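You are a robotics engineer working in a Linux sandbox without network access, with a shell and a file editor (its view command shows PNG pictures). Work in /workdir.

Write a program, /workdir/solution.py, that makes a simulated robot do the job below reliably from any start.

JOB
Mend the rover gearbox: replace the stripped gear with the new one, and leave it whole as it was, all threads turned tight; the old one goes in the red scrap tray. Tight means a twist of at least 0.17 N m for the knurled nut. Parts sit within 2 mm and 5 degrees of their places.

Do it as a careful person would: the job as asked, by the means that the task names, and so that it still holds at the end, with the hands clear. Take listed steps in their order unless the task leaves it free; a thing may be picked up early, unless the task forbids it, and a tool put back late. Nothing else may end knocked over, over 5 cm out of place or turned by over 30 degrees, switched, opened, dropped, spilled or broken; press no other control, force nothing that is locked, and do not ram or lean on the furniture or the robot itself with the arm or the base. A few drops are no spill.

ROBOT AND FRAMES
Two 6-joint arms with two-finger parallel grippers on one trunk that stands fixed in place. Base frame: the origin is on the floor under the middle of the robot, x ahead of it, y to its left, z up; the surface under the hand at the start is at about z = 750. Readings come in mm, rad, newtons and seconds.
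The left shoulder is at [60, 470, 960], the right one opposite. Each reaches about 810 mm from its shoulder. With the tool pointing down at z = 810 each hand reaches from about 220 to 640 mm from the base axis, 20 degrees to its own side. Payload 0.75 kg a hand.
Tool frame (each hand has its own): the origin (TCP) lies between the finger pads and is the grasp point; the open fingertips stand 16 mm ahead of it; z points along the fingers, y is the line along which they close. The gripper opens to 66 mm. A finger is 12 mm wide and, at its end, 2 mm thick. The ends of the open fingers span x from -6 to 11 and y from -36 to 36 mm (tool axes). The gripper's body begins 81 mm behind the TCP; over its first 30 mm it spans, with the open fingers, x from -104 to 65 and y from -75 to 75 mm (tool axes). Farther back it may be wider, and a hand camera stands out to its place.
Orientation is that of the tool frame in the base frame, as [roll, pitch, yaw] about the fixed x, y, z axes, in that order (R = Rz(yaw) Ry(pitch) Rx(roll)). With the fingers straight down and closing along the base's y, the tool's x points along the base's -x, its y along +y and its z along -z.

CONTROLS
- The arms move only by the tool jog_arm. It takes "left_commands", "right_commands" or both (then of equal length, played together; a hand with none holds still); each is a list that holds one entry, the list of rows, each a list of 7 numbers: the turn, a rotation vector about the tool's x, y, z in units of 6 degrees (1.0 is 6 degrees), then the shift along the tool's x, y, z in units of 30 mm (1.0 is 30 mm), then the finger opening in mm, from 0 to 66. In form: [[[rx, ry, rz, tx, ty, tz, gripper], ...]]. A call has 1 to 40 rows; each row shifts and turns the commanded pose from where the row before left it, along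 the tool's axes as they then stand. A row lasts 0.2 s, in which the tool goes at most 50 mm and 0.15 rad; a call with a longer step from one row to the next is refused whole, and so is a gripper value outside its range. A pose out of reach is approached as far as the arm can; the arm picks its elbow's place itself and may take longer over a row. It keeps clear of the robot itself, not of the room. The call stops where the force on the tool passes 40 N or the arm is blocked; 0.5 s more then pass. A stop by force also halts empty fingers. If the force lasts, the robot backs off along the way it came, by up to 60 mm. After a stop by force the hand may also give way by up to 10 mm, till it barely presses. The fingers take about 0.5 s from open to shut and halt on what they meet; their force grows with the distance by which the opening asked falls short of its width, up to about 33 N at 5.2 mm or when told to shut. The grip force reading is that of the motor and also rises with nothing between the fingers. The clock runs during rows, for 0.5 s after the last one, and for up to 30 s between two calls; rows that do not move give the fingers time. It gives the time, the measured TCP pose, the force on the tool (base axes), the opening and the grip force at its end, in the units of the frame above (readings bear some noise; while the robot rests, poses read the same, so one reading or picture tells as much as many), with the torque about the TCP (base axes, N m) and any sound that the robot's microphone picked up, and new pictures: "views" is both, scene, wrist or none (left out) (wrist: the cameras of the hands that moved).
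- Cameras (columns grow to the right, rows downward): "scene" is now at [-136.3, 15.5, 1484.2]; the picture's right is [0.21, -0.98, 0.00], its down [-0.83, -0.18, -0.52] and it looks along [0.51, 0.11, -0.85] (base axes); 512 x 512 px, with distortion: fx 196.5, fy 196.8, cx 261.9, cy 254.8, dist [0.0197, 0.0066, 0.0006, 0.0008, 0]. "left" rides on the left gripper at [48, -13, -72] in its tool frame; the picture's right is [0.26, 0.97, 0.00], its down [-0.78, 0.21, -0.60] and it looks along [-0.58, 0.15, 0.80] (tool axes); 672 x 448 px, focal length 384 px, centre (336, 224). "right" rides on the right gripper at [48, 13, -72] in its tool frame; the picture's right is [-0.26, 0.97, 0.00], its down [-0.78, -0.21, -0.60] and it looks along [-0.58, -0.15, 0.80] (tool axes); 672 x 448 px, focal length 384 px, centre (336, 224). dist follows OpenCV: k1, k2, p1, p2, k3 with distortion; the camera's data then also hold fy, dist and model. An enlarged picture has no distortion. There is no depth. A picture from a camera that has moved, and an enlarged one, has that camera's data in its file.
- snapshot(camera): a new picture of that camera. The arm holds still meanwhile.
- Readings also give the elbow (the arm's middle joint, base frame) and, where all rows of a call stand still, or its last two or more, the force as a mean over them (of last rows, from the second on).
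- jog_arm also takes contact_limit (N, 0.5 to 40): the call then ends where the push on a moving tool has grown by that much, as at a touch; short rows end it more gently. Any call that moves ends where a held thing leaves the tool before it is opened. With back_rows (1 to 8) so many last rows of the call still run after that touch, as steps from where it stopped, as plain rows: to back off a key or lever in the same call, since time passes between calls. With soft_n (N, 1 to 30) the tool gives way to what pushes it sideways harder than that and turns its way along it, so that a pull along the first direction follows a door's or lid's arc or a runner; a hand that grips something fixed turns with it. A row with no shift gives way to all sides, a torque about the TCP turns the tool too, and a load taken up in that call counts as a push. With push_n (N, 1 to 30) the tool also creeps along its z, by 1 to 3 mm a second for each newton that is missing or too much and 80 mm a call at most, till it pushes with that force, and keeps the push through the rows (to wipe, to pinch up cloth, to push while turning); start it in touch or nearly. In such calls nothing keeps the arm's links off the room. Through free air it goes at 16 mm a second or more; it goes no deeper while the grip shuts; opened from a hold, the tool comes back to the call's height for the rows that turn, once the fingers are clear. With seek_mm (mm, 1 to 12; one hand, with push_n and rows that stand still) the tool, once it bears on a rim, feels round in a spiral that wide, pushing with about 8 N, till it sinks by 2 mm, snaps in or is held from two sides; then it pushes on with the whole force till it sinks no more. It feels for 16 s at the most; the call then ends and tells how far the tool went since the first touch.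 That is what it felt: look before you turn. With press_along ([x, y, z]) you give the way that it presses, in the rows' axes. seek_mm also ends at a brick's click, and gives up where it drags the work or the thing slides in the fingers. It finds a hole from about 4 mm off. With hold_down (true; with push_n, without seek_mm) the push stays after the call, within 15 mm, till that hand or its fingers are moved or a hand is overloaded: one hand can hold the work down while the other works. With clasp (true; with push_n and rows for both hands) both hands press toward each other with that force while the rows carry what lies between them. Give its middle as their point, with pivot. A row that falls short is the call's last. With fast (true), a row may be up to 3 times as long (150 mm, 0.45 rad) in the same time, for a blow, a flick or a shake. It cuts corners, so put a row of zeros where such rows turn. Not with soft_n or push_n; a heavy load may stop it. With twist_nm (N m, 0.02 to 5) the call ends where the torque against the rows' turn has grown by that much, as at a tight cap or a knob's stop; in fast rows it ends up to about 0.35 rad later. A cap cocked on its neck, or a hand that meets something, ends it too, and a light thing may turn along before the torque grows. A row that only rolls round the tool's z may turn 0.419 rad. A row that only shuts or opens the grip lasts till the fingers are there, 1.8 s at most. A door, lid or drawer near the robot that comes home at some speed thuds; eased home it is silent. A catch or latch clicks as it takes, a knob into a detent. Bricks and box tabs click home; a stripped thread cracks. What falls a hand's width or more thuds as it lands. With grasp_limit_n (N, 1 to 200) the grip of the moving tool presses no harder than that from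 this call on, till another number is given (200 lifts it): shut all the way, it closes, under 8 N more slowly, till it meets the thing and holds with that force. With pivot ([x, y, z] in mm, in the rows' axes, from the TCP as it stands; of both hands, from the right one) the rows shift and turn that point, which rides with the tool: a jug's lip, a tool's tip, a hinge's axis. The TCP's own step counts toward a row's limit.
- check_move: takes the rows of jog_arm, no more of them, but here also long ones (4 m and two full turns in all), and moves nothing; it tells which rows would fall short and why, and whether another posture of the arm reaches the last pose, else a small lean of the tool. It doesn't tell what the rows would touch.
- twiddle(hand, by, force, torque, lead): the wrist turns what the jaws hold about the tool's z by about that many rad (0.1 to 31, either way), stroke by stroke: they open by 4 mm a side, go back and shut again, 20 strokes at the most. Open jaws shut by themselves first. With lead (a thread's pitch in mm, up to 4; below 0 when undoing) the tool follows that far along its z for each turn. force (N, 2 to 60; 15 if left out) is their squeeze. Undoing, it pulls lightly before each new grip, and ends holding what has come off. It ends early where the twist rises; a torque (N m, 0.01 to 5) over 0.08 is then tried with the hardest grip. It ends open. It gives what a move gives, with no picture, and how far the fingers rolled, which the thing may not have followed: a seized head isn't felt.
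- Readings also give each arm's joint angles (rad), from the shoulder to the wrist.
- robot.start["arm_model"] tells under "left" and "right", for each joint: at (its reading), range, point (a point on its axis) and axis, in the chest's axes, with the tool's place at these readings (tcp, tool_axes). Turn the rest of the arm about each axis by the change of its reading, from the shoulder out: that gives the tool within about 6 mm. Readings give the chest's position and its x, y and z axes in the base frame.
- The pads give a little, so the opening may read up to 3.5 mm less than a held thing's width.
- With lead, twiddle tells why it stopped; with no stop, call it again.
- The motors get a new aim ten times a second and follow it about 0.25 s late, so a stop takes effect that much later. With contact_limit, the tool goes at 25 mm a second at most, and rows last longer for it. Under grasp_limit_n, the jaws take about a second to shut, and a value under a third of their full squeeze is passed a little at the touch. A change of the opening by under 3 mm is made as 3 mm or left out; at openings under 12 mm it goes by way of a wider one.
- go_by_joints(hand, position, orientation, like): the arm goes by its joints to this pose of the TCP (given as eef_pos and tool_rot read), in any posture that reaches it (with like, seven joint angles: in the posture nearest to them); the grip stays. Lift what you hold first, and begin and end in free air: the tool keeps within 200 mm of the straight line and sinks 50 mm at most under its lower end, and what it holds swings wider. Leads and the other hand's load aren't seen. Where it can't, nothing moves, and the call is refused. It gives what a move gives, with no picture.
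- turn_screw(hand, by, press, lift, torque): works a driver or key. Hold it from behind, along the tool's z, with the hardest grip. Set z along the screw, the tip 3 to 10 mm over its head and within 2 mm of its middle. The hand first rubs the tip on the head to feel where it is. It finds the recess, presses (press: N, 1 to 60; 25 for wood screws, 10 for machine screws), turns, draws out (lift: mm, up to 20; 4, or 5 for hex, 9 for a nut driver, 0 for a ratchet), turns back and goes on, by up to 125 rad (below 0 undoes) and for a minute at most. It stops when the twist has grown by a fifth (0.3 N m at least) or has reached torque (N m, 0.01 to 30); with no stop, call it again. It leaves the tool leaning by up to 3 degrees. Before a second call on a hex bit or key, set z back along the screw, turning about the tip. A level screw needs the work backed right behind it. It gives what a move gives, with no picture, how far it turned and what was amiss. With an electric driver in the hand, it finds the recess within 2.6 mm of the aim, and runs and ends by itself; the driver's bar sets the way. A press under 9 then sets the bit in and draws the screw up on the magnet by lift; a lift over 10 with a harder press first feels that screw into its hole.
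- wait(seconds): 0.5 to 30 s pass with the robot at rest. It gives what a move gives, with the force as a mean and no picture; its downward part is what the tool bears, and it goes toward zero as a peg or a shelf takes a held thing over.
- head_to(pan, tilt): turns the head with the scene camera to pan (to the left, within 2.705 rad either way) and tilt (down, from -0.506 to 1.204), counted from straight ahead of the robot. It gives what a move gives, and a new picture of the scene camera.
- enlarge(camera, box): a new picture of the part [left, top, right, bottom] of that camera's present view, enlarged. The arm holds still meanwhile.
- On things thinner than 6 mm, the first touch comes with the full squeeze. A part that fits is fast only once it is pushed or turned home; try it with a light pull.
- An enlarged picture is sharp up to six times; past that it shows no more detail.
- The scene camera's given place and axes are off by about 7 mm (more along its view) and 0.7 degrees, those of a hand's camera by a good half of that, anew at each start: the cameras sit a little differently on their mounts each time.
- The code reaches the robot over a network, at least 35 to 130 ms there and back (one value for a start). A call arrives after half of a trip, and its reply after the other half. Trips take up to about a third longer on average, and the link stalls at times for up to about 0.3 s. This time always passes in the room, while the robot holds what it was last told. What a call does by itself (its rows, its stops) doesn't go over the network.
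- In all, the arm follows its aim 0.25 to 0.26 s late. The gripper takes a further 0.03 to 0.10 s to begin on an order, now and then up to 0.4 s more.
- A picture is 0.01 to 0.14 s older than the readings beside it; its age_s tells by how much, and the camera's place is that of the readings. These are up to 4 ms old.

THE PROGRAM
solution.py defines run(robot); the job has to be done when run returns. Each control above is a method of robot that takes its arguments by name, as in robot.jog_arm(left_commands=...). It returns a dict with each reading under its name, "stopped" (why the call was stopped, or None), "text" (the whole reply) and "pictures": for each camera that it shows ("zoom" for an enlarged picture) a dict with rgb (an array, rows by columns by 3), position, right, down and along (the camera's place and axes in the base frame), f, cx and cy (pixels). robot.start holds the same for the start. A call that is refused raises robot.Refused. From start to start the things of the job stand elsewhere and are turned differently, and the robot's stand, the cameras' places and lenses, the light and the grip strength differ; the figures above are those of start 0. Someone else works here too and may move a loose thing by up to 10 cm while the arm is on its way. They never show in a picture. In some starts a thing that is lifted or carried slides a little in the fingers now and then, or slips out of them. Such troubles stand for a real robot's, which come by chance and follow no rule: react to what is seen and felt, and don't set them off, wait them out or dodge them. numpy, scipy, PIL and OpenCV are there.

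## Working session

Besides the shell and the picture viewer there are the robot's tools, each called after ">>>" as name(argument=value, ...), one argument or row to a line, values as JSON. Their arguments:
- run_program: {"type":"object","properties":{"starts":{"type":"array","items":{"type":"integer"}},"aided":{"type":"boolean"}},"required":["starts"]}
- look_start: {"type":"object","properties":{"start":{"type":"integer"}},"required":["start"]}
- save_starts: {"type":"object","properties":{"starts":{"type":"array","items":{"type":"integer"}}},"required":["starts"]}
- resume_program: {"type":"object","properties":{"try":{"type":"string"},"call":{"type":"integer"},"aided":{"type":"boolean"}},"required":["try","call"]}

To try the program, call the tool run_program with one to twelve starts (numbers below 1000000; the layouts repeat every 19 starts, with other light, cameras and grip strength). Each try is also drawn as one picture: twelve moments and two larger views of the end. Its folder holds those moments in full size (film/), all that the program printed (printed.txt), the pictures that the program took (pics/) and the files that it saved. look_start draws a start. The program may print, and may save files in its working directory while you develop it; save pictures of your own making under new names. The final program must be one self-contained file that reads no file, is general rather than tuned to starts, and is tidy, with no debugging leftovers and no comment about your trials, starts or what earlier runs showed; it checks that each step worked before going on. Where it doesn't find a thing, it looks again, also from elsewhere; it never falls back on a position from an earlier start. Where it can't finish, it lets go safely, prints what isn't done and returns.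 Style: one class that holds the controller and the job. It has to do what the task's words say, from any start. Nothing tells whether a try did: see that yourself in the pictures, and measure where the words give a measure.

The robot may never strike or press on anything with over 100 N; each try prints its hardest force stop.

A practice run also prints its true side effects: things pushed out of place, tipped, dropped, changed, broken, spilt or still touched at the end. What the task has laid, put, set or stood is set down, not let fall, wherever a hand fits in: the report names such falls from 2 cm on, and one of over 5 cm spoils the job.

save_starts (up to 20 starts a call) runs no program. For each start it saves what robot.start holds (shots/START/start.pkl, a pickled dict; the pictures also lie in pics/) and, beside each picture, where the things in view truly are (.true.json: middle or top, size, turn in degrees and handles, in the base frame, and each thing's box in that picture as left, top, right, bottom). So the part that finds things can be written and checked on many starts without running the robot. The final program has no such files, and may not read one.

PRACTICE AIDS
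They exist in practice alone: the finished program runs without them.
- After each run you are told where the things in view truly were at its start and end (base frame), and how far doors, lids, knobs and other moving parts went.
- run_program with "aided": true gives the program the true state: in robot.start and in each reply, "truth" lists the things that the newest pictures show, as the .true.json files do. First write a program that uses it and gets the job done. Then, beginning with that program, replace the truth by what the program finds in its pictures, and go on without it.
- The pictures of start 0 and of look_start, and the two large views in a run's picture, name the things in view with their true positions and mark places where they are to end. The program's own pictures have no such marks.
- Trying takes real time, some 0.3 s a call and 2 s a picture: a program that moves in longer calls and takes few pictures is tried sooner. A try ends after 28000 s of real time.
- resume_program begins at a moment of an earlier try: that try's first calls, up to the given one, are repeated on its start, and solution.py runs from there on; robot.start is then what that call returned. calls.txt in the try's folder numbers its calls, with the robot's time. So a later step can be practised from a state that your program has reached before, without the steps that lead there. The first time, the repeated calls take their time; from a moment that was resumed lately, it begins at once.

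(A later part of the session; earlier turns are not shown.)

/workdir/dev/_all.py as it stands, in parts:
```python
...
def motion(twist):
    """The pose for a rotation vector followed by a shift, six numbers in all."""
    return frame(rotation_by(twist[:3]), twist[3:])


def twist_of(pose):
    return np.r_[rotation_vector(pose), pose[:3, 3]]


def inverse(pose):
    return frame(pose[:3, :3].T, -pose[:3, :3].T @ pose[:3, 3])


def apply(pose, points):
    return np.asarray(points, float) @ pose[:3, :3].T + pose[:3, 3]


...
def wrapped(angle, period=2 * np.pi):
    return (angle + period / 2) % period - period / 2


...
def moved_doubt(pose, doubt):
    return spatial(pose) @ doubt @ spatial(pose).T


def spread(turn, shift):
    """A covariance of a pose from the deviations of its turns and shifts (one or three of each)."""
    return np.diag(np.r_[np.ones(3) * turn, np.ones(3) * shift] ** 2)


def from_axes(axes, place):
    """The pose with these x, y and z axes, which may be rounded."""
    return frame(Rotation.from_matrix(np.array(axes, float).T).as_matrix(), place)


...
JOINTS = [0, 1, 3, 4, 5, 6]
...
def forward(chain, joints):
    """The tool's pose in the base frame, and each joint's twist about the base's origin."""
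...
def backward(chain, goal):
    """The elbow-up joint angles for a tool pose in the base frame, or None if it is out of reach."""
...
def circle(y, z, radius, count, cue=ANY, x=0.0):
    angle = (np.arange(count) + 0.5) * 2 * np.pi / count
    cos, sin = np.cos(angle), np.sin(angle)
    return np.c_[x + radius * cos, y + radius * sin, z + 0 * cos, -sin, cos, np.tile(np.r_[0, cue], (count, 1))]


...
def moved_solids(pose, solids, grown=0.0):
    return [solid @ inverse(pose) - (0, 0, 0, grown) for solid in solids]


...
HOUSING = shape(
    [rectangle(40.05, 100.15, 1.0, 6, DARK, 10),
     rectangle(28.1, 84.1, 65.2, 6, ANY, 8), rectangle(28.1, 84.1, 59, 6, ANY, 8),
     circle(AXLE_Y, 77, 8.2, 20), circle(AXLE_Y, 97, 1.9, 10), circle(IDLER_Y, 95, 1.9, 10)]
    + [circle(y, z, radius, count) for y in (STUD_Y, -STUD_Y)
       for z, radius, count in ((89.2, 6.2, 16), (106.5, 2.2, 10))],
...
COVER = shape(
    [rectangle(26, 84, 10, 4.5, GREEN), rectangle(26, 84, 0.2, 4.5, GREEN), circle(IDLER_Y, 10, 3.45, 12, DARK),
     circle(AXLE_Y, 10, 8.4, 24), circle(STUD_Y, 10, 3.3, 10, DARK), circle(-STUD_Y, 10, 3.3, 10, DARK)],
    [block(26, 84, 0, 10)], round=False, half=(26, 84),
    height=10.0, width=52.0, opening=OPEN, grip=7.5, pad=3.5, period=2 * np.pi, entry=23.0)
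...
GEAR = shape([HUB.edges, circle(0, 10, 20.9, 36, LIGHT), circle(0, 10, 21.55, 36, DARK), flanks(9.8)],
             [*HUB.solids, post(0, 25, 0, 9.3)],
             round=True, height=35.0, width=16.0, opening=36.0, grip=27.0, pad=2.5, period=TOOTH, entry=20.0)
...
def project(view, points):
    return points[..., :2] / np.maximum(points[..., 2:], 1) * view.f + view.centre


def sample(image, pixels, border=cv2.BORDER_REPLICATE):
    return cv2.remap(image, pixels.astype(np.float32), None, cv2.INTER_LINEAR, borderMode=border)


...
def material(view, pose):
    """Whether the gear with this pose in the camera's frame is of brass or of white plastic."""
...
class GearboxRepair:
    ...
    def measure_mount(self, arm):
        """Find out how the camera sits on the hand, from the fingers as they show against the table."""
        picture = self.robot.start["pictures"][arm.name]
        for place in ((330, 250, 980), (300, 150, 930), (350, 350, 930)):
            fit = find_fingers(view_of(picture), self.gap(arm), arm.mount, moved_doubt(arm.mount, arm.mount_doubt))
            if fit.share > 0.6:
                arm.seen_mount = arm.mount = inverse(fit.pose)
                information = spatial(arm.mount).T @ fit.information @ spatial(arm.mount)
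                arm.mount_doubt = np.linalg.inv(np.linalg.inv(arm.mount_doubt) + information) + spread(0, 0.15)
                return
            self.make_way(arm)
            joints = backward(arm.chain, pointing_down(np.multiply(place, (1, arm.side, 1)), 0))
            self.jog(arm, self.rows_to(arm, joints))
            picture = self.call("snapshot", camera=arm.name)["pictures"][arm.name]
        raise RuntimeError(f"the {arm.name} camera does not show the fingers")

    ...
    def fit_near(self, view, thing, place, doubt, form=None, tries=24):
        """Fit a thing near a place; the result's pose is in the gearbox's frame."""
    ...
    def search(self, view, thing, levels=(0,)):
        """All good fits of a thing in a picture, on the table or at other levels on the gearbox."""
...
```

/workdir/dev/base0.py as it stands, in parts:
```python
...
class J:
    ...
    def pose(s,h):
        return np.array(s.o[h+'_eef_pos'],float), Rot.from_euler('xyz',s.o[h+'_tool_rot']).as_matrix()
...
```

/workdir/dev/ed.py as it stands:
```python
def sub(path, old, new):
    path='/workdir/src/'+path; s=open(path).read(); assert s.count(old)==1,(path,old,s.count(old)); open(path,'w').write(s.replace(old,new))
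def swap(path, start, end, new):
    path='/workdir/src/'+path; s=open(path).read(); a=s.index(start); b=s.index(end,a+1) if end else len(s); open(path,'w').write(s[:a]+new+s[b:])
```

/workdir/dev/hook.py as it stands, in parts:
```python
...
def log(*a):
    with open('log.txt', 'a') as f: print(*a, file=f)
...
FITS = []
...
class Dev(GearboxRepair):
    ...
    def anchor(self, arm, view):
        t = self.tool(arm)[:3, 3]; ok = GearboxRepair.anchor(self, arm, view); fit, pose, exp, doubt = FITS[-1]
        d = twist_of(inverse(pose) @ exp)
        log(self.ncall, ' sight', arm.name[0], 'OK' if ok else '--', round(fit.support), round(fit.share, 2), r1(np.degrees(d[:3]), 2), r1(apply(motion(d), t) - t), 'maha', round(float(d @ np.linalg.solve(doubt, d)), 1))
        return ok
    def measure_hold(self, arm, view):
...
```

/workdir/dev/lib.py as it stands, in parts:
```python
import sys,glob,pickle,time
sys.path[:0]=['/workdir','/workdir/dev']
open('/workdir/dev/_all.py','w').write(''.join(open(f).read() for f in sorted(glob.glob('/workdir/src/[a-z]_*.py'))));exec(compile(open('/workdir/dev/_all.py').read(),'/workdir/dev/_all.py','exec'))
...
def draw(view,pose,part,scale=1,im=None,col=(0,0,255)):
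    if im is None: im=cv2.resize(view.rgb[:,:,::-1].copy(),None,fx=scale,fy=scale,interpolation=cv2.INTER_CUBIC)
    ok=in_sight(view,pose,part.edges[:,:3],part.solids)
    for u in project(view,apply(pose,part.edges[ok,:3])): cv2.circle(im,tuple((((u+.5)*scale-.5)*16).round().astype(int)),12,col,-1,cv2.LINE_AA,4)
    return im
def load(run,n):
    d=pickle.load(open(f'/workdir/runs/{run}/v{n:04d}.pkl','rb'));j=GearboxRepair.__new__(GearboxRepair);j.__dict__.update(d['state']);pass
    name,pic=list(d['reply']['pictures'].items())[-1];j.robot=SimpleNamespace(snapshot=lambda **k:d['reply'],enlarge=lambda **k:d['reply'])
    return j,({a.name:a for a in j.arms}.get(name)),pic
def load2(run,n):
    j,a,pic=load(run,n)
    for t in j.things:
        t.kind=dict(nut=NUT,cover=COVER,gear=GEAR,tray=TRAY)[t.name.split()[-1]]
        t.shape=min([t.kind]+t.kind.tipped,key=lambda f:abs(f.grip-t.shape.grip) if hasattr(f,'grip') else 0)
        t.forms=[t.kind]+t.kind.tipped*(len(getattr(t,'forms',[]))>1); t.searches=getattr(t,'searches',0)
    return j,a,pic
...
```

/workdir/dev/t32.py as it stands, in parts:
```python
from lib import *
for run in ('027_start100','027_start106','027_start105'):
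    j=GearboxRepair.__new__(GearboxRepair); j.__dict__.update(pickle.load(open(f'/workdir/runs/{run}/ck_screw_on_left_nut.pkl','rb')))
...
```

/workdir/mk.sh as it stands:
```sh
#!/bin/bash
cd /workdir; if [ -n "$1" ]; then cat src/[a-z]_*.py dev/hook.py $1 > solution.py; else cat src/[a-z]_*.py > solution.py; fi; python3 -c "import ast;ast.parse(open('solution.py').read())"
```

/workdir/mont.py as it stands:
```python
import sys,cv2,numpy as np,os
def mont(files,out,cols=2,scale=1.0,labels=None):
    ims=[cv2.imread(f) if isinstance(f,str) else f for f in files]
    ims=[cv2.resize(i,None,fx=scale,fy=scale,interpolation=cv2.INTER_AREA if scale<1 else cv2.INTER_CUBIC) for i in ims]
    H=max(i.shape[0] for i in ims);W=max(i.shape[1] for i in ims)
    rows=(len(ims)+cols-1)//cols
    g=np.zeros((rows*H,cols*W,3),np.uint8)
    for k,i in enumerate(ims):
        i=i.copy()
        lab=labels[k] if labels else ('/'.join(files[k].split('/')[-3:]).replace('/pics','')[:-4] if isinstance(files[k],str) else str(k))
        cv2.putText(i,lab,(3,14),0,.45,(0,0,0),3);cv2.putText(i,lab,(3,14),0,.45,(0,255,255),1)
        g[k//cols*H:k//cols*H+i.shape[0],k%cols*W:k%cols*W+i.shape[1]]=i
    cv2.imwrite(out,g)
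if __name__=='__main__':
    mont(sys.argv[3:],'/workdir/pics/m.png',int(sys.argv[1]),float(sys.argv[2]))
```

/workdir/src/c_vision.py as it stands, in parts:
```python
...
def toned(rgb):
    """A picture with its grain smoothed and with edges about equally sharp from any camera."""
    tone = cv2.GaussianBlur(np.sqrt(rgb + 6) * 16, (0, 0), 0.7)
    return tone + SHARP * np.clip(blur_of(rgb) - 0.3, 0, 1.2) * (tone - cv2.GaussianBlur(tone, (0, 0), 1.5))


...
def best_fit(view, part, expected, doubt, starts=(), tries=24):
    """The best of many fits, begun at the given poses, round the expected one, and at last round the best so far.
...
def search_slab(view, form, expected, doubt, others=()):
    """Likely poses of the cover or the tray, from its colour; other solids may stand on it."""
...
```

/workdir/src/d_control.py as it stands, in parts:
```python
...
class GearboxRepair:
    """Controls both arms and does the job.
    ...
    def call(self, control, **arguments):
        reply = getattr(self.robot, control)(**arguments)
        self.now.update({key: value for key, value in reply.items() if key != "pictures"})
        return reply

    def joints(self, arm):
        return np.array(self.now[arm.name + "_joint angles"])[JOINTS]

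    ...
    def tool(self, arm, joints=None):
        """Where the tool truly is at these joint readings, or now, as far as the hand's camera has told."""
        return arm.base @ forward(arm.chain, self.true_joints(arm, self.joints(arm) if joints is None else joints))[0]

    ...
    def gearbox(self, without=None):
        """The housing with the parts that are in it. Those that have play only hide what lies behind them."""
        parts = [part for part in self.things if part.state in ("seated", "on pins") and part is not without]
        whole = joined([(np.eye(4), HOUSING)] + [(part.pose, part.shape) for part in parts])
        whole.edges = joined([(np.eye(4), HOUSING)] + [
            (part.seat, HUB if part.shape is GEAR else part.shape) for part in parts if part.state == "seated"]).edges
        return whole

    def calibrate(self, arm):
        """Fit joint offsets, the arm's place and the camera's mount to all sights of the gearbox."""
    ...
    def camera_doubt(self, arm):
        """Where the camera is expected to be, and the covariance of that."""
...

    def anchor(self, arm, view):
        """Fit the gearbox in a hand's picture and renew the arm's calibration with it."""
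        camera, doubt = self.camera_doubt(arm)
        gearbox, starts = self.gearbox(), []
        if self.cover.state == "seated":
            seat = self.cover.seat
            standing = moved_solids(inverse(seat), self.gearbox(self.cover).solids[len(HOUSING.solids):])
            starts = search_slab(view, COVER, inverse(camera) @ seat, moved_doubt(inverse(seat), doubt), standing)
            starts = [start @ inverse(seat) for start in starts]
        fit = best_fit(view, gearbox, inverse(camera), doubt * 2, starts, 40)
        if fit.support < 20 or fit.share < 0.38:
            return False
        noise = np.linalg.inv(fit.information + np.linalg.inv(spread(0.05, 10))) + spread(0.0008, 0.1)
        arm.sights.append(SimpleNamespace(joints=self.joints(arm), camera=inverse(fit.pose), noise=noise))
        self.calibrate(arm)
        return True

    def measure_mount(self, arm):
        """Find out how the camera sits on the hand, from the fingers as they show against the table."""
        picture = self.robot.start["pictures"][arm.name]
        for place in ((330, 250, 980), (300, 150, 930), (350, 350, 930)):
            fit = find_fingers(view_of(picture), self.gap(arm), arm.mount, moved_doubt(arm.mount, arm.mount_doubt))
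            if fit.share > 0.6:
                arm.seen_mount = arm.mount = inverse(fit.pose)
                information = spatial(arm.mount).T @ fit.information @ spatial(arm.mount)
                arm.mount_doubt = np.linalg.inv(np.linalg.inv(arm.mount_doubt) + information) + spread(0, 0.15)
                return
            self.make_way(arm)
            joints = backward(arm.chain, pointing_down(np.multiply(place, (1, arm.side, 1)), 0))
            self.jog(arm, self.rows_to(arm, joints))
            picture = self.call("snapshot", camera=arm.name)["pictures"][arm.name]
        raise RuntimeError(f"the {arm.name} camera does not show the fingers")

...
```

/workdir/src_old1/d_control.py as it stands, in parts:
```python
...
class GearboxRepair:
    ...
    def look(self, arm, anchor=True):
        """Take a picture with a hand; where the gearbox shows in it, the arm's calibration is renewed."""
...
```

View /workdir/pics/m.png

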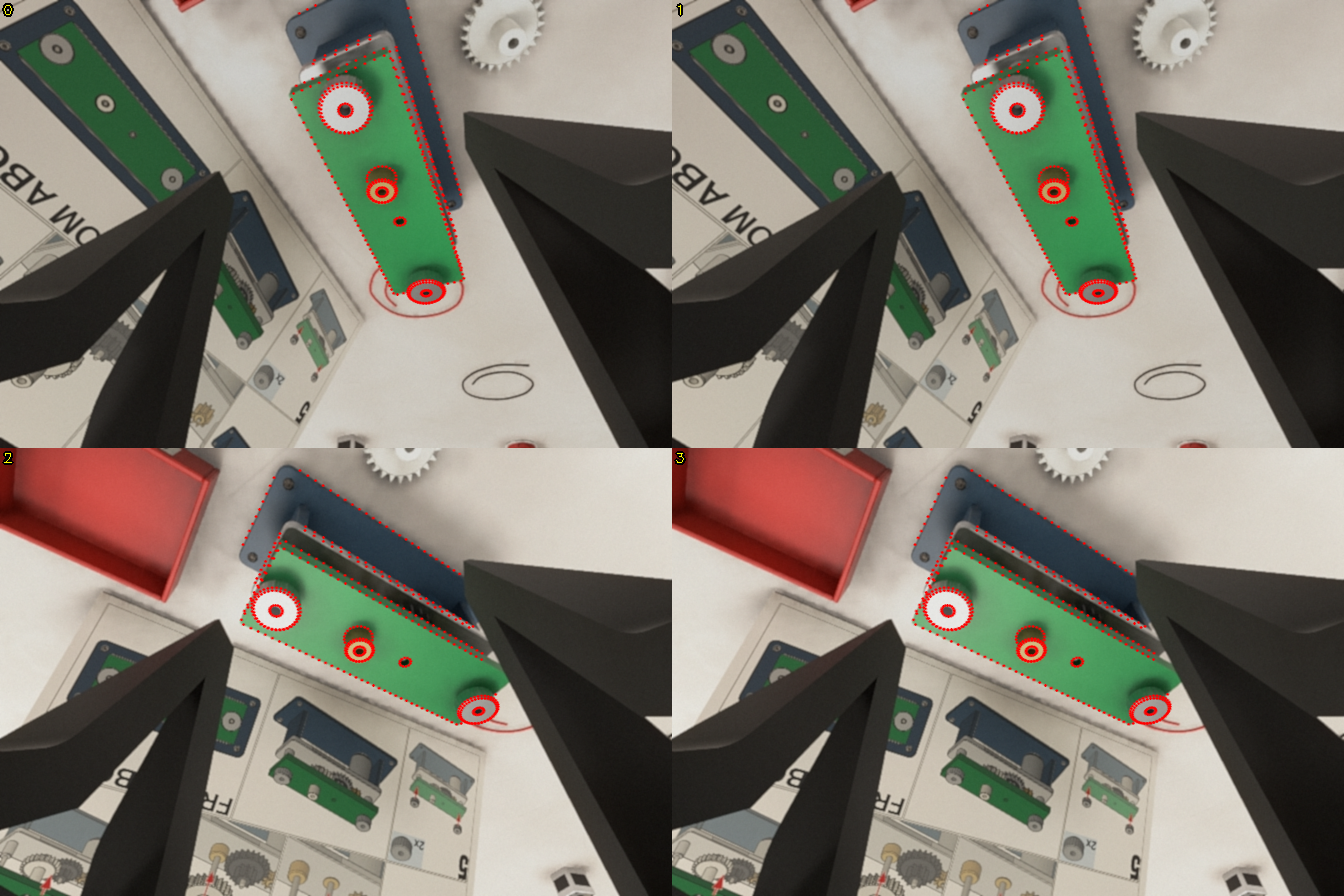

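```bash
cd /workdir; cat > /tmp/p.py <<'EOF'
import sys; sys.path.insert(0,'/workdir/dev')
from ed import *
sub('c_vision.py','tone + SHARP * np.clip','tone + np.clip')
swap('d_control.py','    def anchor(self','        noise = np.linalg.inv(fit.information + np.linalg.inv(spread(0.05','''    def fit_gearbox(self, view, camera, doubt):
        starts, seat = [], self.cover.seat
        if self.cover.state == "seated":
            standing = moved_solids(inverse(seat), self.gearbox(self.cover).solids[len(HOUSING.solids):])
            starts = search_slab(view, COVER, inverse(camera) @ seat, moved_doubt(inverse(seat), doubt), standing)
        return best_fit(view, self.gearbox(), inverse(camera), doubt * 2, [start @ inverse(seat) for start in starts], 40)

    def anchor(self, arm, view):
        """Fit the gearbox in a hand's picture and renew the arm's calibration with it.
        From afar its finer edges merge, so a lower share will do there, unless a wider search finds a better fit."""
        camera, doubt = self.camera_doubt(arm)
        fit = self.fit_gearbox(view, camera, doubt)
        if fit.support > 60 and fit.share < 0.38:
            fit = max(fit, self.fit_gearbox(view, camera, doubt + spread(0.015, 6)), key=lambda each: each.merit)
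        if fit.support < 20 or fit.share < (0.29 if fit.support > 110 else 0.38):
            return False
''')
EOF
python3 /tmp/p.py; cd dev; cat > t37.py <<'EOF'
import lib
from lib import *
for run,ns in (('036_start121',(12,14,18,20,22)),('018_start53',(9,11,13,15)),('027_start106',(9,)),('017_start45',(86,)),('027_start109',(19,)),('034_start113',(493,))):
    for n in ns:
        try:
            j,a,pic=load2(run,n); j.call=lambda *x,**k:{'pictures':{a.name:pic}}; out=[]
            fg=j.fit_gearbox; t=j.tool(a)[:3,3]
            def f(view,cam,d):
                r=fg(view,cam,d); dd=twist_of(inverse(r.pose)@inverse(cam)); out.append((round(r.support),round(r.share,2),round(r.merit),(apply(motion(dd),t)-t).round(1).tolist())); return r
            j.fit_gearbox=f; t0=time.time(); v=j.look(a); print(run,n,v.anchored,*[[float(x) if np.ndim(x)==0 else x for x in o] for o in out],round(time.time()-t0,1))
        except Exception as e: print(run,n,repr(e))
EOF
export OMP_NUM_THREADS=1 OPENBLAS_NUM_THREADS=1; python3 t37.py; grep -n anchored ../src/*.py
```

```text
036_start121 12 True [229.0, 0.44, 227.0, [-1.5, 8.7, 5.7]] 2.3
036_start121 14 True [191.0, 0.38, 191.0, [-0.3, -0.8, 0.4]] 2.6
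036_start121 18 True [173.0, 0.33, 172.0, [-0.4, -0.9, 0.8]] [175.0, 0.34, 175.0, [-0.2, -0.7, 0.8]] 5.1
036_start121 20 True [173.0, 0.33, 172.0, [-0.8, 0.5, -0.4]] [176.0, 0.34, 176.0, [-0.7, -0.0, 0.4]] 4.9
036_start121 22 True [172.0, 0.33, 172.0, [-0.2, -0.9, 0.4]] [176.0, 0.34, 175.0, [1.7, -0.5, -0.6]] 4.7
018_start53 9 True [82.0, 0.17, 66.0, [-6.5, 4.1, -10.3]] [260.0, 0.52, 255.0, [-4.0, -4.0, -13.0]] 3.8
018_start53 11 True [102.0, 0.19, 95.0, [-7.4, 2.4, -4.5]] [289.0, 0.55, 284.0, [-5.7, -4.3, -12.8]] 3.3
018_start53 13 True [113.0, 0.22, 100.0, [-3.5, 2.5, -12.8]] [257.0, 0.5, 253.0, [-4.3, -4.7, -11.7]] 3.5
018_start53 15 True [273.0, 0.56, 260.0, [-7.4, -4.0, -13.1]] 1.7
027_start106 9 True [190.0, 0.38, 181.0, [1.8, 2.3, 6.8]] 1.6
017_start45 86 True [82.0, 0.61, 82.0, [-3.3, 0.3, -1.3]] 1.1
027_start109 19 False [109.0, 0.35, 109.0, [-0.1, -0.5, 0.2]] [110.0, 0.36, 110.0, [-0.1, -0.9, 0.3]] 3.7
034_start113 493 True [83.0, 0.34, 82.0, [0.7, 0.7, 0.1]] [114.0, 0.48, 113.0, [0.5, 0.8, -0.6]] 4.0
../src/e_job.py:27:        view.anchored = self.anchor(arm, view)
```

```bash
cd /workdir; cat > /tmp/p.py <<'EOF'
import sys; sys.path.insert(0,'/workdir/dev')
from ed import *
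sub('e_job.py','view.anchored = self.anchor(arm, view)','self.anchor(arm, view)')
swap('d_control.py','        if fit.support < 20 or fit.share < (0.29','    def measure_mount','''        if fit.support > 20 and fit.share > (0.29 if fit.support > 110 else 0.38):
            noise = np.linalg.inv(fit.information + np.linalg.inv(spread(0.05, 10))) + spread(0.0008, 0.1)
            arm.sights.append(SimpleNamespace(joints=self.joints(arm), camera=inverse(fit.pose), noise=noise))
            self.calibrate(arm)

''')
s=open('/workdir/dev/hook.py').read()
s=s.replace("t = self.tool(arm)[:3, 3]; ok = GearboxRepair.anchor(self, arm, view); fit, pose, exp, doubt = FITS[-1]","t = self.tool(arm)[:3, 3]; k = len(arm.sights); FITS.clear(); GearboxRepair.anchor(self, arm, view); ok = len(arm.sights) > k; fit, pose, exp, doubt = max(FITS, key=lambda f: f[0].merit)")
s=s.replace("'maha', round(float(d @ np.linalg.solve(doubt, d)), 1))\n        return ok","'maha', round(float(d @ np.linalg.solve(doubt, d)), 1), 'WIDE' * (len(FITS) > 1))")
open('/workdir/dev/hook.py','w').write(s)
EOF
python3 /tmp/p.py; ./mk.sh dev/e10.py; grep -n "measure_hold" src/*.py
```

```text
src/e_job.py:25:            self.measure_hold(arm, view)
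src/e_job.py:31:    def measure_hold(self, arm, view):
```

>>> run_program(
  starts=[121,124,126],
  aided=true,
)

```text
start 121: the program ran to its end; ended at 1021 s after 512 calls; force stops 0; side effects: none; picture: runs/037_start121/film.png
truly, at the start (base frame, mm): double gear middle [470.0, 110.0, 827.0], turned -90.0 degrees; new gear middle [346.0, 155.0, 767.0], turned -98.0 degrees; gearbox cover middle [470.0, 95.0, 844.0], turned -90.0 degrees; knurled nut middle [470.0, 167.0, 856.0], turned -90.0 degrees; knurled nut middle [470.0, 23.0, 856.0], turned -90.0 degrees; stripped gear middle [472.0, 75.0, 844.0], turned -90.0 degrees; red scrap tray top [395.0, -70.0, 754.0], turned 12.0 degrees; scrap tray middle [395.0, -70.0, 765.0], turned 12.0 degrees; red jumper lead middle [511.0, 296.0, 752.0]; leaflet middle [701.0, 57.0, 883.0], turned -95.0 degrees
truly, at the end (base frame, mm): double gear middle [470.0, 110.0, 827.0], turned -90.0 degrees; new gear middle [470.0, 75.0, 844.0], turned -75.0 degrees; gearbox cover middle [471.0, 95.0, 844.0], turned -90.0 degrees; knurled nut middle [470.0, 167.0, 856.0], turned 69.0 degrees; knurled nut middle [470.0, 23.0, 856.0], turned 54.0 degrees; stripped gear middle [399.0, -72.0, 771.0], turned -101.0 degrees; red scrap tray top [395.0, -70.0, 754.0], turned 12.0 degrees; black jumper lead middle [455.0, 540.0, 752.0]; red jumper lead middle [511.0, 296.0, 752.0]; scrap tray middle [395.0, -70.0, 765.0], turned 12.0 degrees
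Trying again: the new gear is not where it was.
The gearbox is mended, and the old gear is in the scrap tray.

start 124: the program ran to its end; ended at 1068 s after 513 calls; force stops 0; side effects: none; picture: runs/037_start124/film.png
truly, at the start (base frame, mm): double gear middle [470.0, 60.0, 827.0], turned -90.0 degrees; new gear middle [324.0, 51.0, 767.0], turned -65.0 degrees; gearbox cover middle [470.0, 45.0, 844.0], turned -90.0 degrees; knurled nut middle [470.0, 117.0, 856.0], turned -90.0 degrees; knurled nut middle [470.0, -27.0, 856.0], turned -90.0 degrees; stripped gear middle [472.0, 25.0, 844.0], turned -90.0 degrees; red scrap tray top [364.0, -172.0, 754.0], turned 45.0 degrees; scrap tray middle [364.0, -172.0, 765.0], turned 45.0 degrees; red jumper lead middle [511.0, 247.0, 752.0]; leaflet middle [711.0, 76.0, 883.0], turned -94.0 degrees
truly, at the end (base frame, mm): double gear middle [470.0, 60.0, 827.0], turned -87.0 degrees; new gear middle [470.0, 25.0, 844.0], turned -64.0 degrees; gearbox cover middle [471.0, 44.0, 844.0], turned -90.0 degrees; knurled nut middle [470.0, 117.0, 856.0], turned 64.0 degrees; knurled nut middle [470.0, -27.0, 856.0], turned 40.0 degrees; stripped gear middle [368.0, -172.0, 771.0], turned -114.0 degrees; red scrap tray top [364.0, -172.0, 754.0], turned 45.0 degrees; black jumper lead middle [455.0, 490.0, 752.0]; scrap tray middle [364.0, -172.0, 765.0], turned 45.0 degrees; red jumper lead middle [511.0, 247.0, 752.0]
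The gearbox is mended, and the old gear is in the scrap tray.

start 126: the program ran to its end; ended at 1056 s after 568 calls; force stops 0; side effects: none; picture: runs/037_start126/film.png
truly, at the start (base frame, mm): double gear middle [420.0, 60.0, 827.0], turned -90.0 degrees; new gear middle [378.0, 190.0, 767.0], turned -101.0 degrees; gearbox cover middle [420.0, 45.0, 844.0], turned -90.0 degrees; knurled nut middle [420.0, 117.0, 856.0], turned -90.0 degrees; knurled nut middle [420.0, -27.0, 856.0], turned -90.0 degrees; stripped gear middle [422.0, 25.0, 844.0], turned -90.0 degrees; red scrap tray top [405.0, -168.0, 754.0], turned -58.0 degrees; scrap tray middle [405.0, -168.0, 765.0], turned -58.0 degrees; leaflet middle [637.0, -17.0, 883.0], turned -85.0 degrees; red jumper lead middle [461.0, 246.0, 752.0]
truly, at the end (base frame, mm): double gear middle [420.0, 60.0, 827.0], turned -89.0 degrees; new gear middle [420.0, 25.0, 844.0], turned -106.0 degrees; gearbox cover middle [421.0, 44.0, 844.0], turned -90.0 degrees; knurled nut middle [420.0, 117.0, 856.0], turned 67.0 degrees; knurled nut middle [420.0, -27.0, 856.0], turned 28.0 degrees; stripped gear middle [410.0, -167.0, 771.0], turned -96.0 degrees; red scrap tray top [405.0, -168.0, 754.0], turned -58.0 degrees; black jumper lead middle [405.0, 490.0, 752.0]; red jumper lead middle [461.0, 246.0, 752.0]; scrap tray middle [405.0, -168.0, 765.0], turned -58.0 degrees
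The gearbox is mended, and the old gear is in the scrap tray.
```

```bash
cd /workdir; for r in runs/037_*; do echo == $r; grep -hE "^(PASS|PROBE)" $r/log.txt; grep -c WIDE $r/log.txt; done; grep -E "old gear (OK|--)" runs/037_start124/log.txt | cut -c1-130 | head -20; awk '$4!="jog_arm"' runs/035_start124/calls.txt | awk '$1>120 && $1<215' | tr '\n' ';' | sed 's/ s / /g;s/snapshot/S/g'
```

```text
== runs/037_start121
PASS left nut left True drag 0.07 161.0 [159]6 [157]8 [156]4 [154]11 [89]~-25 25 27 [87]26 [86]35
PASS right nut left True drag 0.07 150.0 [148]9 [146]11 [145]10 [143]8 [66]~-16 [65]22 [64]24 [62]24 [61]26 [60]27 [58]34 [57]30 [56]33 [54]38
PASS left nut left True drag 0.06 86.0 [85]17 [83]16 [82]17 [80]21 [78]24 [77]27 [75]29 [73]37
PASS right nut left True drag 0.06 54.0 31 27 16 18 14 13 12 20 29 34
PASS left nut left True drag 0.06 73.0 15 18 22 27 29 [71]32 [70]36
PROBE right nut [54] 7 23 36
PROBE left nut [70] -3 19 41
3
== runs/037_start124
PASS left nut left True drag 0.06 154.0 [153]8 [151]9 [149]12 [147]6 [81]~-12 27 [80]29 [79]29 [78]36
PASS right nut right True drag 0.06 133.0 [132]4 [130]4 [128]6 [126]8 [49]~-22 [48]21 [47]30 [45]31 [44]27 [42]31 35
PASS left nut left True drag 0.06 78.0 [77]16 [75]20 [74]24 [72]25 [70]28 [69]28 [67]29 [65]34
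PASS right nut right True drag 0.06 41.0 11 10 8 10 [40]~-30 25 35
PASS left nut left True drag 0.06 65.0 20 18 9 14 19 27 32 34
PROBE right nut [40] -2 31
PROBE left nut [65] 6 [64] 23 34
1
== runs/037_start126
PASS left nut left True drag 0.06 159.0 [158]9 [156]8 [155]9 [153]15 [151]8 [149]7 [148]11 [146]8 [144]7 [142]14 [141]7 [139]8 [137]5 [135]5 [134]6 [132]10 [130]7 [129]11 [127]1 [125]4 [124]7 [122]5 [120]9 [118]9 [84]~-15 28 [82]35
PASS right nut right True drag 0.06 134.0 [132]6 [130]7 [129]9 [127]5 [35]~-22 26 [34]26 [32]29 [31]32 [30]35
PASS left nut left True drag 0.06 82.0 [81]14 [79]19 [78]19 [76]23 [75]26 [73]26 [71]29 [70]34
PASS right nut right True drag 0.06 30.0 [29]34
PASS left nut left True drag 0.06 70.0 20 15 17 18 26 [69]32 [68]40
PROBE right nut [29] 13 15 19 16 15 13 5 17 14 17 16 21 [28] 27 27 32
PROBE left nut [68] 7 16 [67] 33
1
173  fit old gear OK 108 0.62 [0.4, -19.7, 76.4] yaw 7.0 tilt [-0.0, 0.1] from [0.0, -20.0, 77.0]
175  fit old gear OK 107 0.5 [0.8, -19.9, 76.9] yaw 7.0 tilt [0.1, 0.1] from [0.4, -19.7, 76.4]
183  hold old gear OK 74 0.46 grip point [3.1, -0.07, 11.77] moved [-0.23, -0.07, -1.81] tilt [-23.6, -1.1] turned [2.4, 7.3, 9.2]
185  hold old gear OK 82 0.51 grip point [3.14, -0.09, 11.79] moved [0.04, -0.03, 0.02] tilt [-23.7, -1.2] turned [-0.1, 0.2, 0.0]
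187  hold old gear OK 85 0.53 grip point [3.19, -0.07, 11.69] moved [0.05, 0.02, -0.1] tilt [-23.6, -1.1] turned [0.1, -0.1, 0.0]
197  fit old gear OK 94 0.64 [-104.2, -217.1, 3.5] yaw -16.8 tilt [-0.1, 0.2] from [-104.7, -216.4, 4.4]
481  fit old gear -- 13 0.23 [83.4, 87.8, 0.0] yaw -2.9 tilt [0.1, -0.0] from [74.0, 87.0, 0.0]
481  fit old gear OK 99 0.44 [-100.8, -217.9, 0.0] yaw -1.9 tilt [0.0, 0.1] from [-101.0, -218.0, 0.0]
481  fit old gear -- 20 0.23 [83.1, -81.6, -0.0] yaw 2.0 tilt [-0.0, 0.1] from [86.0, -85.0, 0.0]
483  fit old gear OK 121 0.5 [-105.8, -216.6, 2.2] yaw -1.5 tilt [-0.1, 0.1] from [-104.6, -216.8, 0.0]
121 290.6 S;127 303.2 S;129 308.1 S;138 319.6 S;141 326.8 enlarge;143 331.1 S;146 337.0 S;150 344.7 S;152 348.4 S;161 359.5 S;164 366.8 enlarge;166 373.4 S;170 383.8 S;172 393.1 enlarge;174 399.2 S;178 409.4 S;180 418.8 enlarge;182 425.0 S;186 435.0 S;188 445.2 enlarge;190 451.7 S;194 460.9 S;196 470.0 enlarge;198 475.9 S;200 479.3 S;205 488.4 S;207 492.6 S;209 495.6 S;
```

```bash
cd /workdir; python3 - <<'EOF'
import glob,os
from mont import mont
calls=[l.split() for l in open('runs/035_start124/calls.txt')]
pc=[int(c[0]) for c in calls if c[3] in ('snapshot','enlarge','head_to')]
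fs=[f for f in sorted(glob.glob('runs/035_start124/pics/*.png')) if '000_' not in f]
print(len(pc),len(fs)); m=dict(zip(pc,fs))
ns=[166,170,174,178,198,200]
mont([m[n] for n in ns],'pics/m.png',2,1,[f'{n} {os.path.basename(m[n])}' for n in ns])
EOF
sed -n 160,206p runs/035_start124/calls.txt | tr '\n' ';'
```

```text
111 111
160 359.3 s jog_arm;161 359.5 s snapshot;162 363.0 s jog_arm;163 366.7 s jog_arm;164 366.8 s enlarge;165 373.2 s jog_arm;166 373.4 s snapshot;167 376.5 s jog_arm;168 380.2 s jog_arm;169 383.7 s jog_arm;170 383.8 s snapshot;171 393.0 s jog_arm;172 393.1 s enlarge;173 399.1 s jog_arm;174 399.2 s snapshot;175 402.2 s jog_arm;176 405.9 s jog_arm;177 409.2 s jog_arm;178 409.4 s snapshot;179 418.7 s jog_arm;180 418.8 s enlarge;181 424.9 s jog_arm;182 425.0 s snapshot;183 427.9 s jog_arm;184 431.6 s jog_arm;185 434.9 s jog_arm;186 435.0 s snapshot;187 445.1 s jog_arm;188 445.2 s enlarge;189 451.5 s jog_arm;190 451.7 s snapshot;191 453.9 s jog_arm;192 457.3 s jog_arm;193 460.7 s jog_arm;194 460.9 s snapshot;195 469.9 s jog_arm;196 470.0 s enlarge;197 475.7 s jog_arm;198 475.9 s snapshot;199 479.1 s jog_arm;200 479.3 s snapshot;201 483.2 s jog_arm;202 485.1 s jog_arm;203 486.6 s jog_arm;204 488.2 s jog_arm;205 488.4 s snapshot;206 492.4 s jog_arm;
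```

View /workdir/pics/m.png

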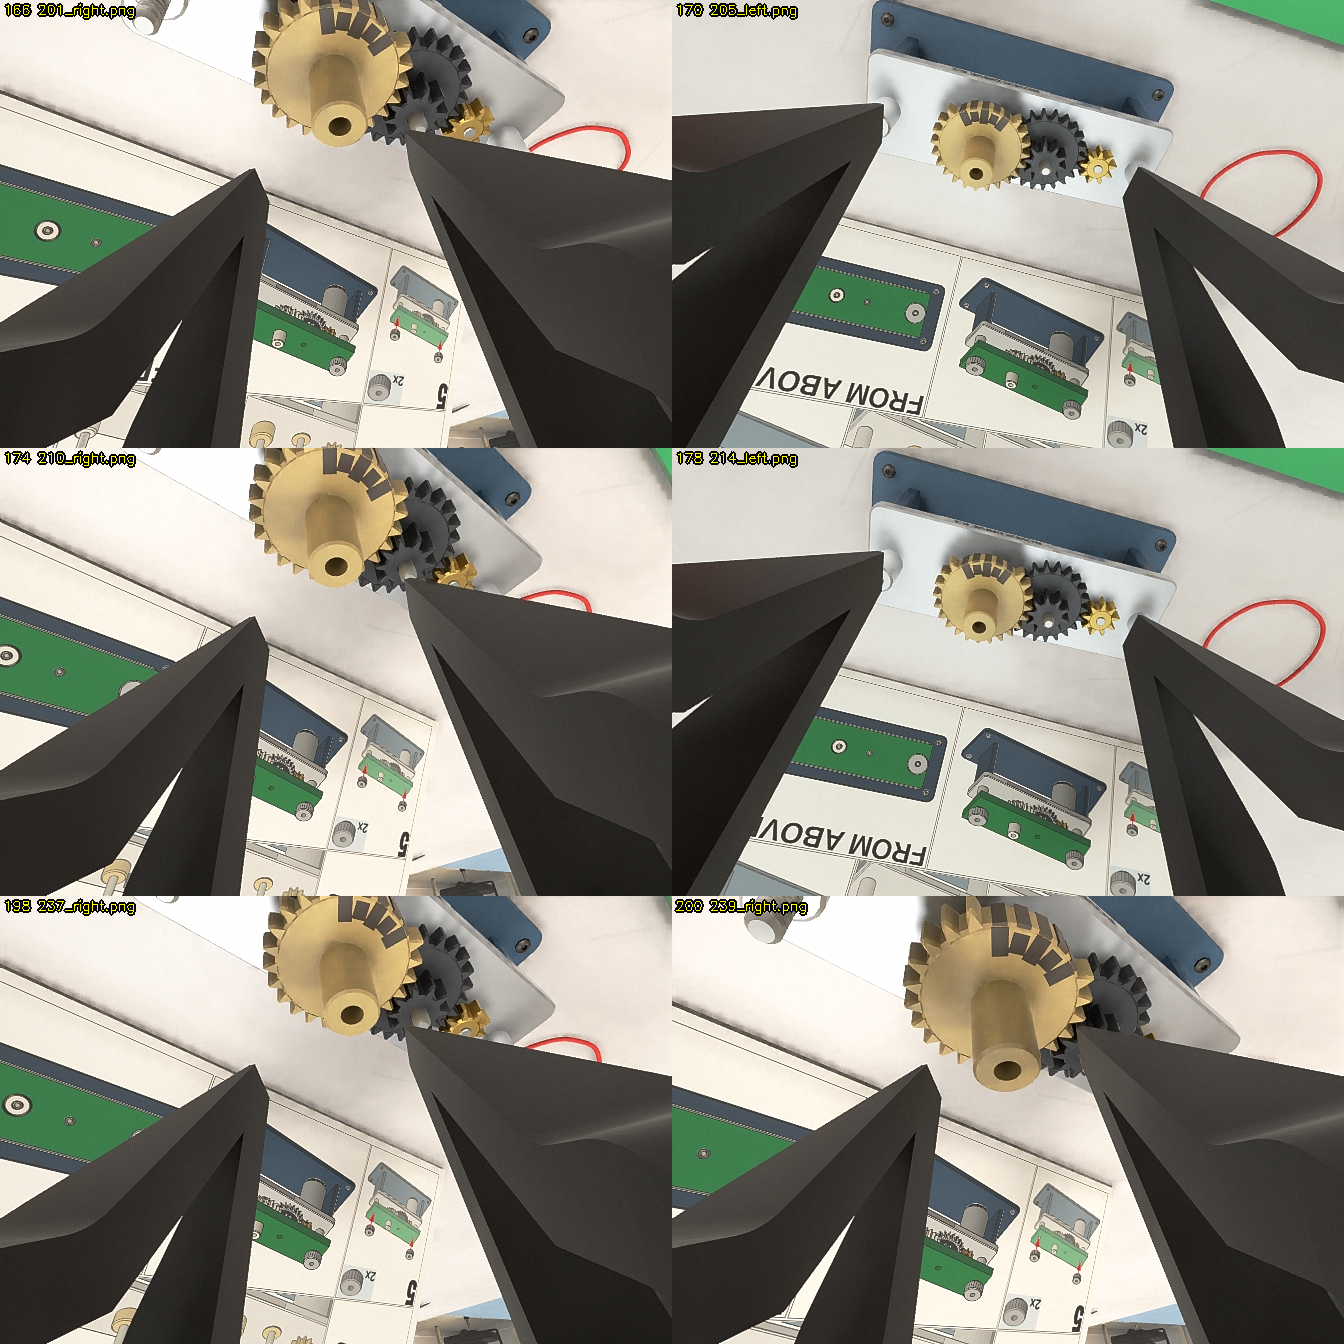

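```bash
cd /workdir; grep -E "sight r" runs/037_start124/log.txt | sed -n '1,4p;12,26p'; cat > dev/t38.py <<'EOF'
import lib, json
from lib import *
j,a,pic=load2('037_start124',173); print(a.name,len(a.sights))
print(pic['position'])
import os
for f in ('201_right','210_right','237_right'):
    d=json.load(open(f'/workdir/runs/035_start124/pics/{f}.json')); print({k:d[k] for k in d if k in ('position','along')})
EOF
cd dev; python3 t38.py; cd ..; python3 - <<'EOF'
import re,glob
# failed refreshes of parts on the gearbox in logged runs
for f in sorted(glob.glob('runs/0[123]*/log.txt')):
    if int(f[5:8])<19: continue
    L=open(f).read().split('\n')
    for i,l in enumerate(L):
        if 'is not where it was' in l and 'is not where' not in L[i-1]:
            p=[x for x in L[max(0,i-8):i] if ' fit ' in x or ' sight ' in x]
            if any(re.search(r'from \[.*, (7|8|9|10)\d\.\d\]',x) for x in p) or not any(' fit ' in x for x in p): print(f[5:-8],l[-45:],[x[:60] for x in p[-2:]])
EOF
```

```text
7  sight r OK 302 0.58 [-2.79, 1.94, 1.71] [-2.2, -8.9, -10.1] maha 0.8 
9  sight r OK 272 0.54 [0.5, -0.15, -0.06] [0.6, 1.0, 3.7] maha 4.2 
78  sight r OK 92 0.65 [0.23, -0.24, -0.06] [1.1, 1.2, 1.5] maha 1.9 
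83  sight r OK 50 0.74 [-0.12, 0.31, 0.02] [-0.7, -0.2, -2.4] maha 0.7 
117  sight r OK 53 0.75 [-0.0, 0.05, -0.02] [-0.1, -0.1, -0.2] maha 0.1 
124  sight r OK 55 0.77 [0.02, 0.01, 0.02] [0.2, -0.0, -0.1] maha 0.1 
129  sight r OK 56 0.78 [0.08, -0.04, 0.01] [0.4, 0.1, 0.7] maha 0.3 
135  sight r OK 91 0.57 [-0.19, 0.19, 0.07] [-0.6, -0.3, -1.7] maha 1.4 
137  sight r -- 10 0.85 [0.24, -0.13, 0.04] [0.4, 1.5, 1.2] maha 0.2 
146  sight r -- 16 0.99 [0.14, -0.08, 0.13] [0.1, 1.9, 0.9] maha 0.2 
173  sight r OK 70 0.58 [-0.02, -0.02, -0.04] [0.1, -0.2, -0.8] maha 0.3 
175  sight r OK 69 0.5 [-0.05, 0.18, 0.14] [-1.0, 0.9, -1.8] maha 1.6 
183  sight r OK 21 0.51 [0.2, -0.13, 0.02] [0.1, 0.7, 1.4] maha 1.0 
185  sight r OK 30 0.98 [0.03, -0.25, 0.29] [1.9, 1.8, 2.4] maha 0.5 
187  sight r -- 0 0.0 [0.0, 0.0, 0.0] [0.0, 0.0, 0.0] maha 0.0 
197  sight r -- 7 0.89 [-0.02, -0.01, 0.09] [-0.3, 0.6, -0.2] maha 0.1 
340  sight r OK 26 0.99 [0.15, -0.11, 0.03] [0.4, 0.7, 1.0] maha 0.1 
342  sight r -- 2 0.31 [0.42, -0.25, 0.0] [0.9, 1.6, 3.3] maha 3.9 
348  sight r -- 8 0.99 [0.01, -0.01, 0.01] [0.0, 0.0, 0.1] maha 0.0 
right 15
[410.8 -11.8 962.6]
{'position': [408.4, -14.1, 957.0], 'along': [0.6765, 0.4495, -0.5833]}
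{'position': [413.1, -19.7, 958.8], 'along': [0.6303, 0.5202, -0.5762]}
{'position': [415.6, -22.5, 957.5], 'along': [0.6349, 0.5142, -0.5768]}
019_start51 okupError('the left nut is not where it was') ['231  sight l -- 0 0.0 [0.0, 0.0, 0.0] [0.0, 0.0, 0.0] maha 0']
019_start56 okupError('the left nut is not where it was') ['293  sight r -- 12 0.98 [0.11, -0.21, -0.14] [1.8, 0.2, 1.1]']
019_start74 okupError('the new gear is not where it was') ['211  sight l OK 30 0.75 [-0.17, 0.06, 0.07] [-0.6, -0.4, 0.2']
022_start52 okupError('the new gear is not where it was') ['255  sight l OK 38 0.46 [0.66, -0.14, 0.63] [2.5, 4.4, -1.3]']
022_start52 Error(f"the {part.name} is not where it was") []
023_start52 okupError('the new gear is not where it was') ['255  sight l OK 40 0.48 [0.61, -0.11, 0.58] [3.3, 4.6, -1.2]']
023_start52 okupError('the new gear is not where it was') ['311  sight l OK 101 0.6 [-0.02, -0.03, 0.13] [1.1, 0.7, 0.6]', '315  sight l -- 8 0.84 [-0.29, -0.45, -0.15] [1.4, -1.8, 2.8']
027_start103 okupError('the new gear is not where it was') ['205  sight l OK 24 0.81 [0.0, -0.03, 0.12] [1.0, 0.3, -0.5] ']
034_start111 okupError('the new gear is not where it was') ['200  sight l OK 25 0.87 [-0.03, 0.04, 0.14] [0.1, 0.1, -0.3]']
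034_start112 okupError('the new gear is not where it was') ['202  sight r -- 0 0.0 [0.0, 0.0, 0.0] [0.0, 0.0, 0.0] maha 0']
037_start121 okupError('the new gear is not where it was') ['198  sight l OK 39 0.53 [-0.12, 0.02, 0.1] [0.0, -0.2, 0.6] ']
```

```bash
cd /workdir/dev; cat > t38.py <<'EOF'
import lib, json
from lib import *
cam=lambda p: from_axes([p['right'],p['down'],p['along']],p['position'])
ims=[]
for f in ('201_right','210_right','219_right','228_right','237_right'):
    j,a,pic=load2('037_start124',173)
    M=inverse(forward(a.chain,j.joints(a))[0])@cam(pic)
    d=json.load(open(f'/workdir/runs/035_start124/pics/{f}.json')); p=dict(pic); p.update({k:d[k] for k in ('right','down','along','position')}); p['rgb']=cv2.imread(f'/workdir/runs/035_start124/pics/{f}.png')[:,:,::-1].copy()
    q=np.array(j.now['right_joint angles']); q[JOINTS]=backward(a.chain,cam(p)@inverse(M)); j.now['right_joint angles']=q
    if f!='201_right': j.old_gear.state='on pins'
    j.call=lambda *x,**k:{'pictures':{a.name:p}}; n=len(a.sights); t=j.tool(a); v=j.look(a)
    out=[]
    for s in (1,4):
        g=j.fit_near(v,j.old_gear,j.old_gear.pose,spread((.02,.02,.1),(s,s,2.5))); out+=[g.good,round(g.share,2),g.pose[:3,3].round(1)]
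    print(f,len(a.sights)-n,(j.tool(a)-t)[:3,3].round(1),*out,material(v,inverse(v.camera)@g.pose))
    pts=np.vstack([circle(0,35,5.5,12),circle(0,10,15,24)])[:,:3]; print(np.median(sample(v.colour,project(v,apply(inverse(v.camera)@g.pose,pts))[None])[0],axis=0))
    ims.append(draw(v,inverse(v.camera),j.gearbox(),im=draw(v,inverse(v.camera)@g.pose,GEAR),col=(255,0,0)))
mont(ims[:2],'/workdir/pics/m.png',2,1)
EOF
export OMP_NUM_THREADS=1 OPENBLAS_NUM_THREADS=1; python3 t38.py
```

```text
201_right 1 [ 0.3  0.1 -0.7] True 0.57 [  0.4 -19.7  76.3] True 0.57 [  0.4 -19.7  76.3] brass
[0.8466291  0.75465333 0.53980994]
210_right 1 [ 0.3 -0.1  0.7] True 0.54 [  0.2 -20.2  77.5] True 0.54 [  0.2 -20.2  77.6] brass
[0.8566277  0.75940704 0.5311035 ]
219_right 1 [0.  0.8 0.9] True 0.55 [  0.2 -19.1  77.7] True 0.55 [  0.2 -19.   77.7] brass
[0.89830637 0.7727151  0.5320732 ]
228_right 1 [0.2 0.2 0.7] True 0.54 [  0.3 -20.   77.5] True 0.54 [  0.3 -20.   77.4] brass
[0.84122026 0.74819887 0.52355397]
237_right 1 [0.3 0.6 1.4] True 0.55 [  0.1 -19.4  77.9] True 0.55 [  0.1 -19.4  77.9] brass
[0.86385524 0.76684284 0.5344626 ]
```

```bash
cd /workdir/dev; cat > t39.py <<'EOF'
import lib, json, os
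from lib import *
if len(sys.argv)>1: lib.toned=lambda rgb: cv2.GaussianBlur(np.sqrt(rgb + 6) * 16, (0, 0), 0.7)
cam=lambda p: from_axes([p['right'],p['down'],p['along']],p['position'])
ref=[]
for f in sorted(glob.glob('/workdir/runs/037_start124/v0[01]*.pkl')):
    n=int(f[-8:-4]); d=pickle.load(open(f,'rb'))
    if 'right' in d['reply']['pictures'] and n<180: ref.append((n,np.array(d['reply']['pictures']['right']['position'])))
fs=[f for f in sorted(glob.glob('/workdir/runs/035_start124/pics/*_right.png'))[1:] if int(os.path.basename(f)[:3])<=237]
print(len(ref),len(fs)); keep=None; k=0
rec=[]; _b=lib.best_fit
def bf(view,part,*a,**kw):
    f=_b(view,part,*a,**kw); rec.append(f); return f
lib.best_fit=bf
for f in fs:
    d=json.load(open(f[:-3]+'json')); c=[(np.linalg.norm(ref[i][1]-d['position'])+2*abs(i-k),i) for i in range(max(0,k-1),min(len(ref),k+3))]; i=min(c)[1]; k=min(i+1,len(ref)-1)
    j,a,pic=load2('037_start124',ref[i][0]); M=inverse(forward(a.chain,j.joints(a))[0])@cam(pic)
    if keep: a.__dict__.update(keep)
    p=dict(pic); p.update({x:d[x] for x in ('right','down','along','position')}); p['rgb']=cv2.imread(f)[:,:,::-1].copy()
    b=backward(a.chain,cam(p)@inverse(M)); q=np.array(j.now['right_joint angles']); b[5]=q[6]+wrapped(b[5]-q[6]); q[JOINTS]=b; j.now['right_joint angles']=q
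    j.call=lambda *x,**kw:{'pictures':{a.name:p}}; n=len(a.sights); t=j.tool(a); v=j.look(a); r=rec[-1]
    o=''
    if int(os.path.basename(f)[:3])>200: g=j.fit_near(v,j.old_gear,j.old_gear.pose,spread((.005,.005,.1),1)); o=(g.good,round(g.share,2))
    print(os.path.basename(f)[:3],ref[i][0],round(min(c)[0]),len(a.sights)-n,round(r.support),round(r.share,2),(j.tool(a)-t)[:3,3].round(1),o)
    keep={x:getattr(a,x) for x in ('base','offsets','mount','sights','postures','ripple','gain') if hasattr(a,x)}
EOF
export OMP_NUM_THREADS=1 OPENBLAS_NUM_THREADS=1; python3 t39.py old
```

```text
19 20
009 7 2 1 314 0.6 [ -4.9 -11.9 -17.5] 
011 9 6 1 265 0.53 [2.8 4.  9.4] 
103 78 10 1 80 0.56 [2.2 3.  4.8] 
109 83 4 1 48 0.66 [-1.5 -0.9 -2.3] 
116 87 2 1 53 0.69 [-0.1 -0.  -0.2] 
122 89 1 1 55 0.77 [-0.2  0.  -0.1] 
128 96 1 1 54 0.73 [-0.1 -0.1 -0.1] 
135 101 3 1 54 0.7 [-0.   0.   0.1] 
137 105 2 1 53 0.76 [ 0.  -0.   0.1] 
143 115 3 1 56 0.77 [-0.   0.1  0.1] 
149 117 1 1 51 0.75 [ 0. -0. -0.] 
151 124 2 1 54 0.76 [ 0. -0. -0.] 
158 135 20 1 82 0.45 [-0.1  0.1  0. ] 
160 137 11 0 12 0.89 [0. 0. 0.] 
170 146 10 1 20 0.96 [ 1.4 -1.4  0.6] 
201 173 7 1 78 0.62 [-1.4 -1.3 -5.6] (True, np.float64(0.56))
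210 173 11 1 70 0.6 [-0.1 -0.1 -0.4] (True, np.float64(0.54))
219 173 12 1 76 0.61 [-0.  -0.  -0.2] (True, np.float64(0.55))
228 173 13 1 79 0.6 [-0.   0.  -0.1] (True, np.float64(0.53))
237 173 15 1 68 0.59 [0.  0.  0.1] (True, np.float64(0.55))
```

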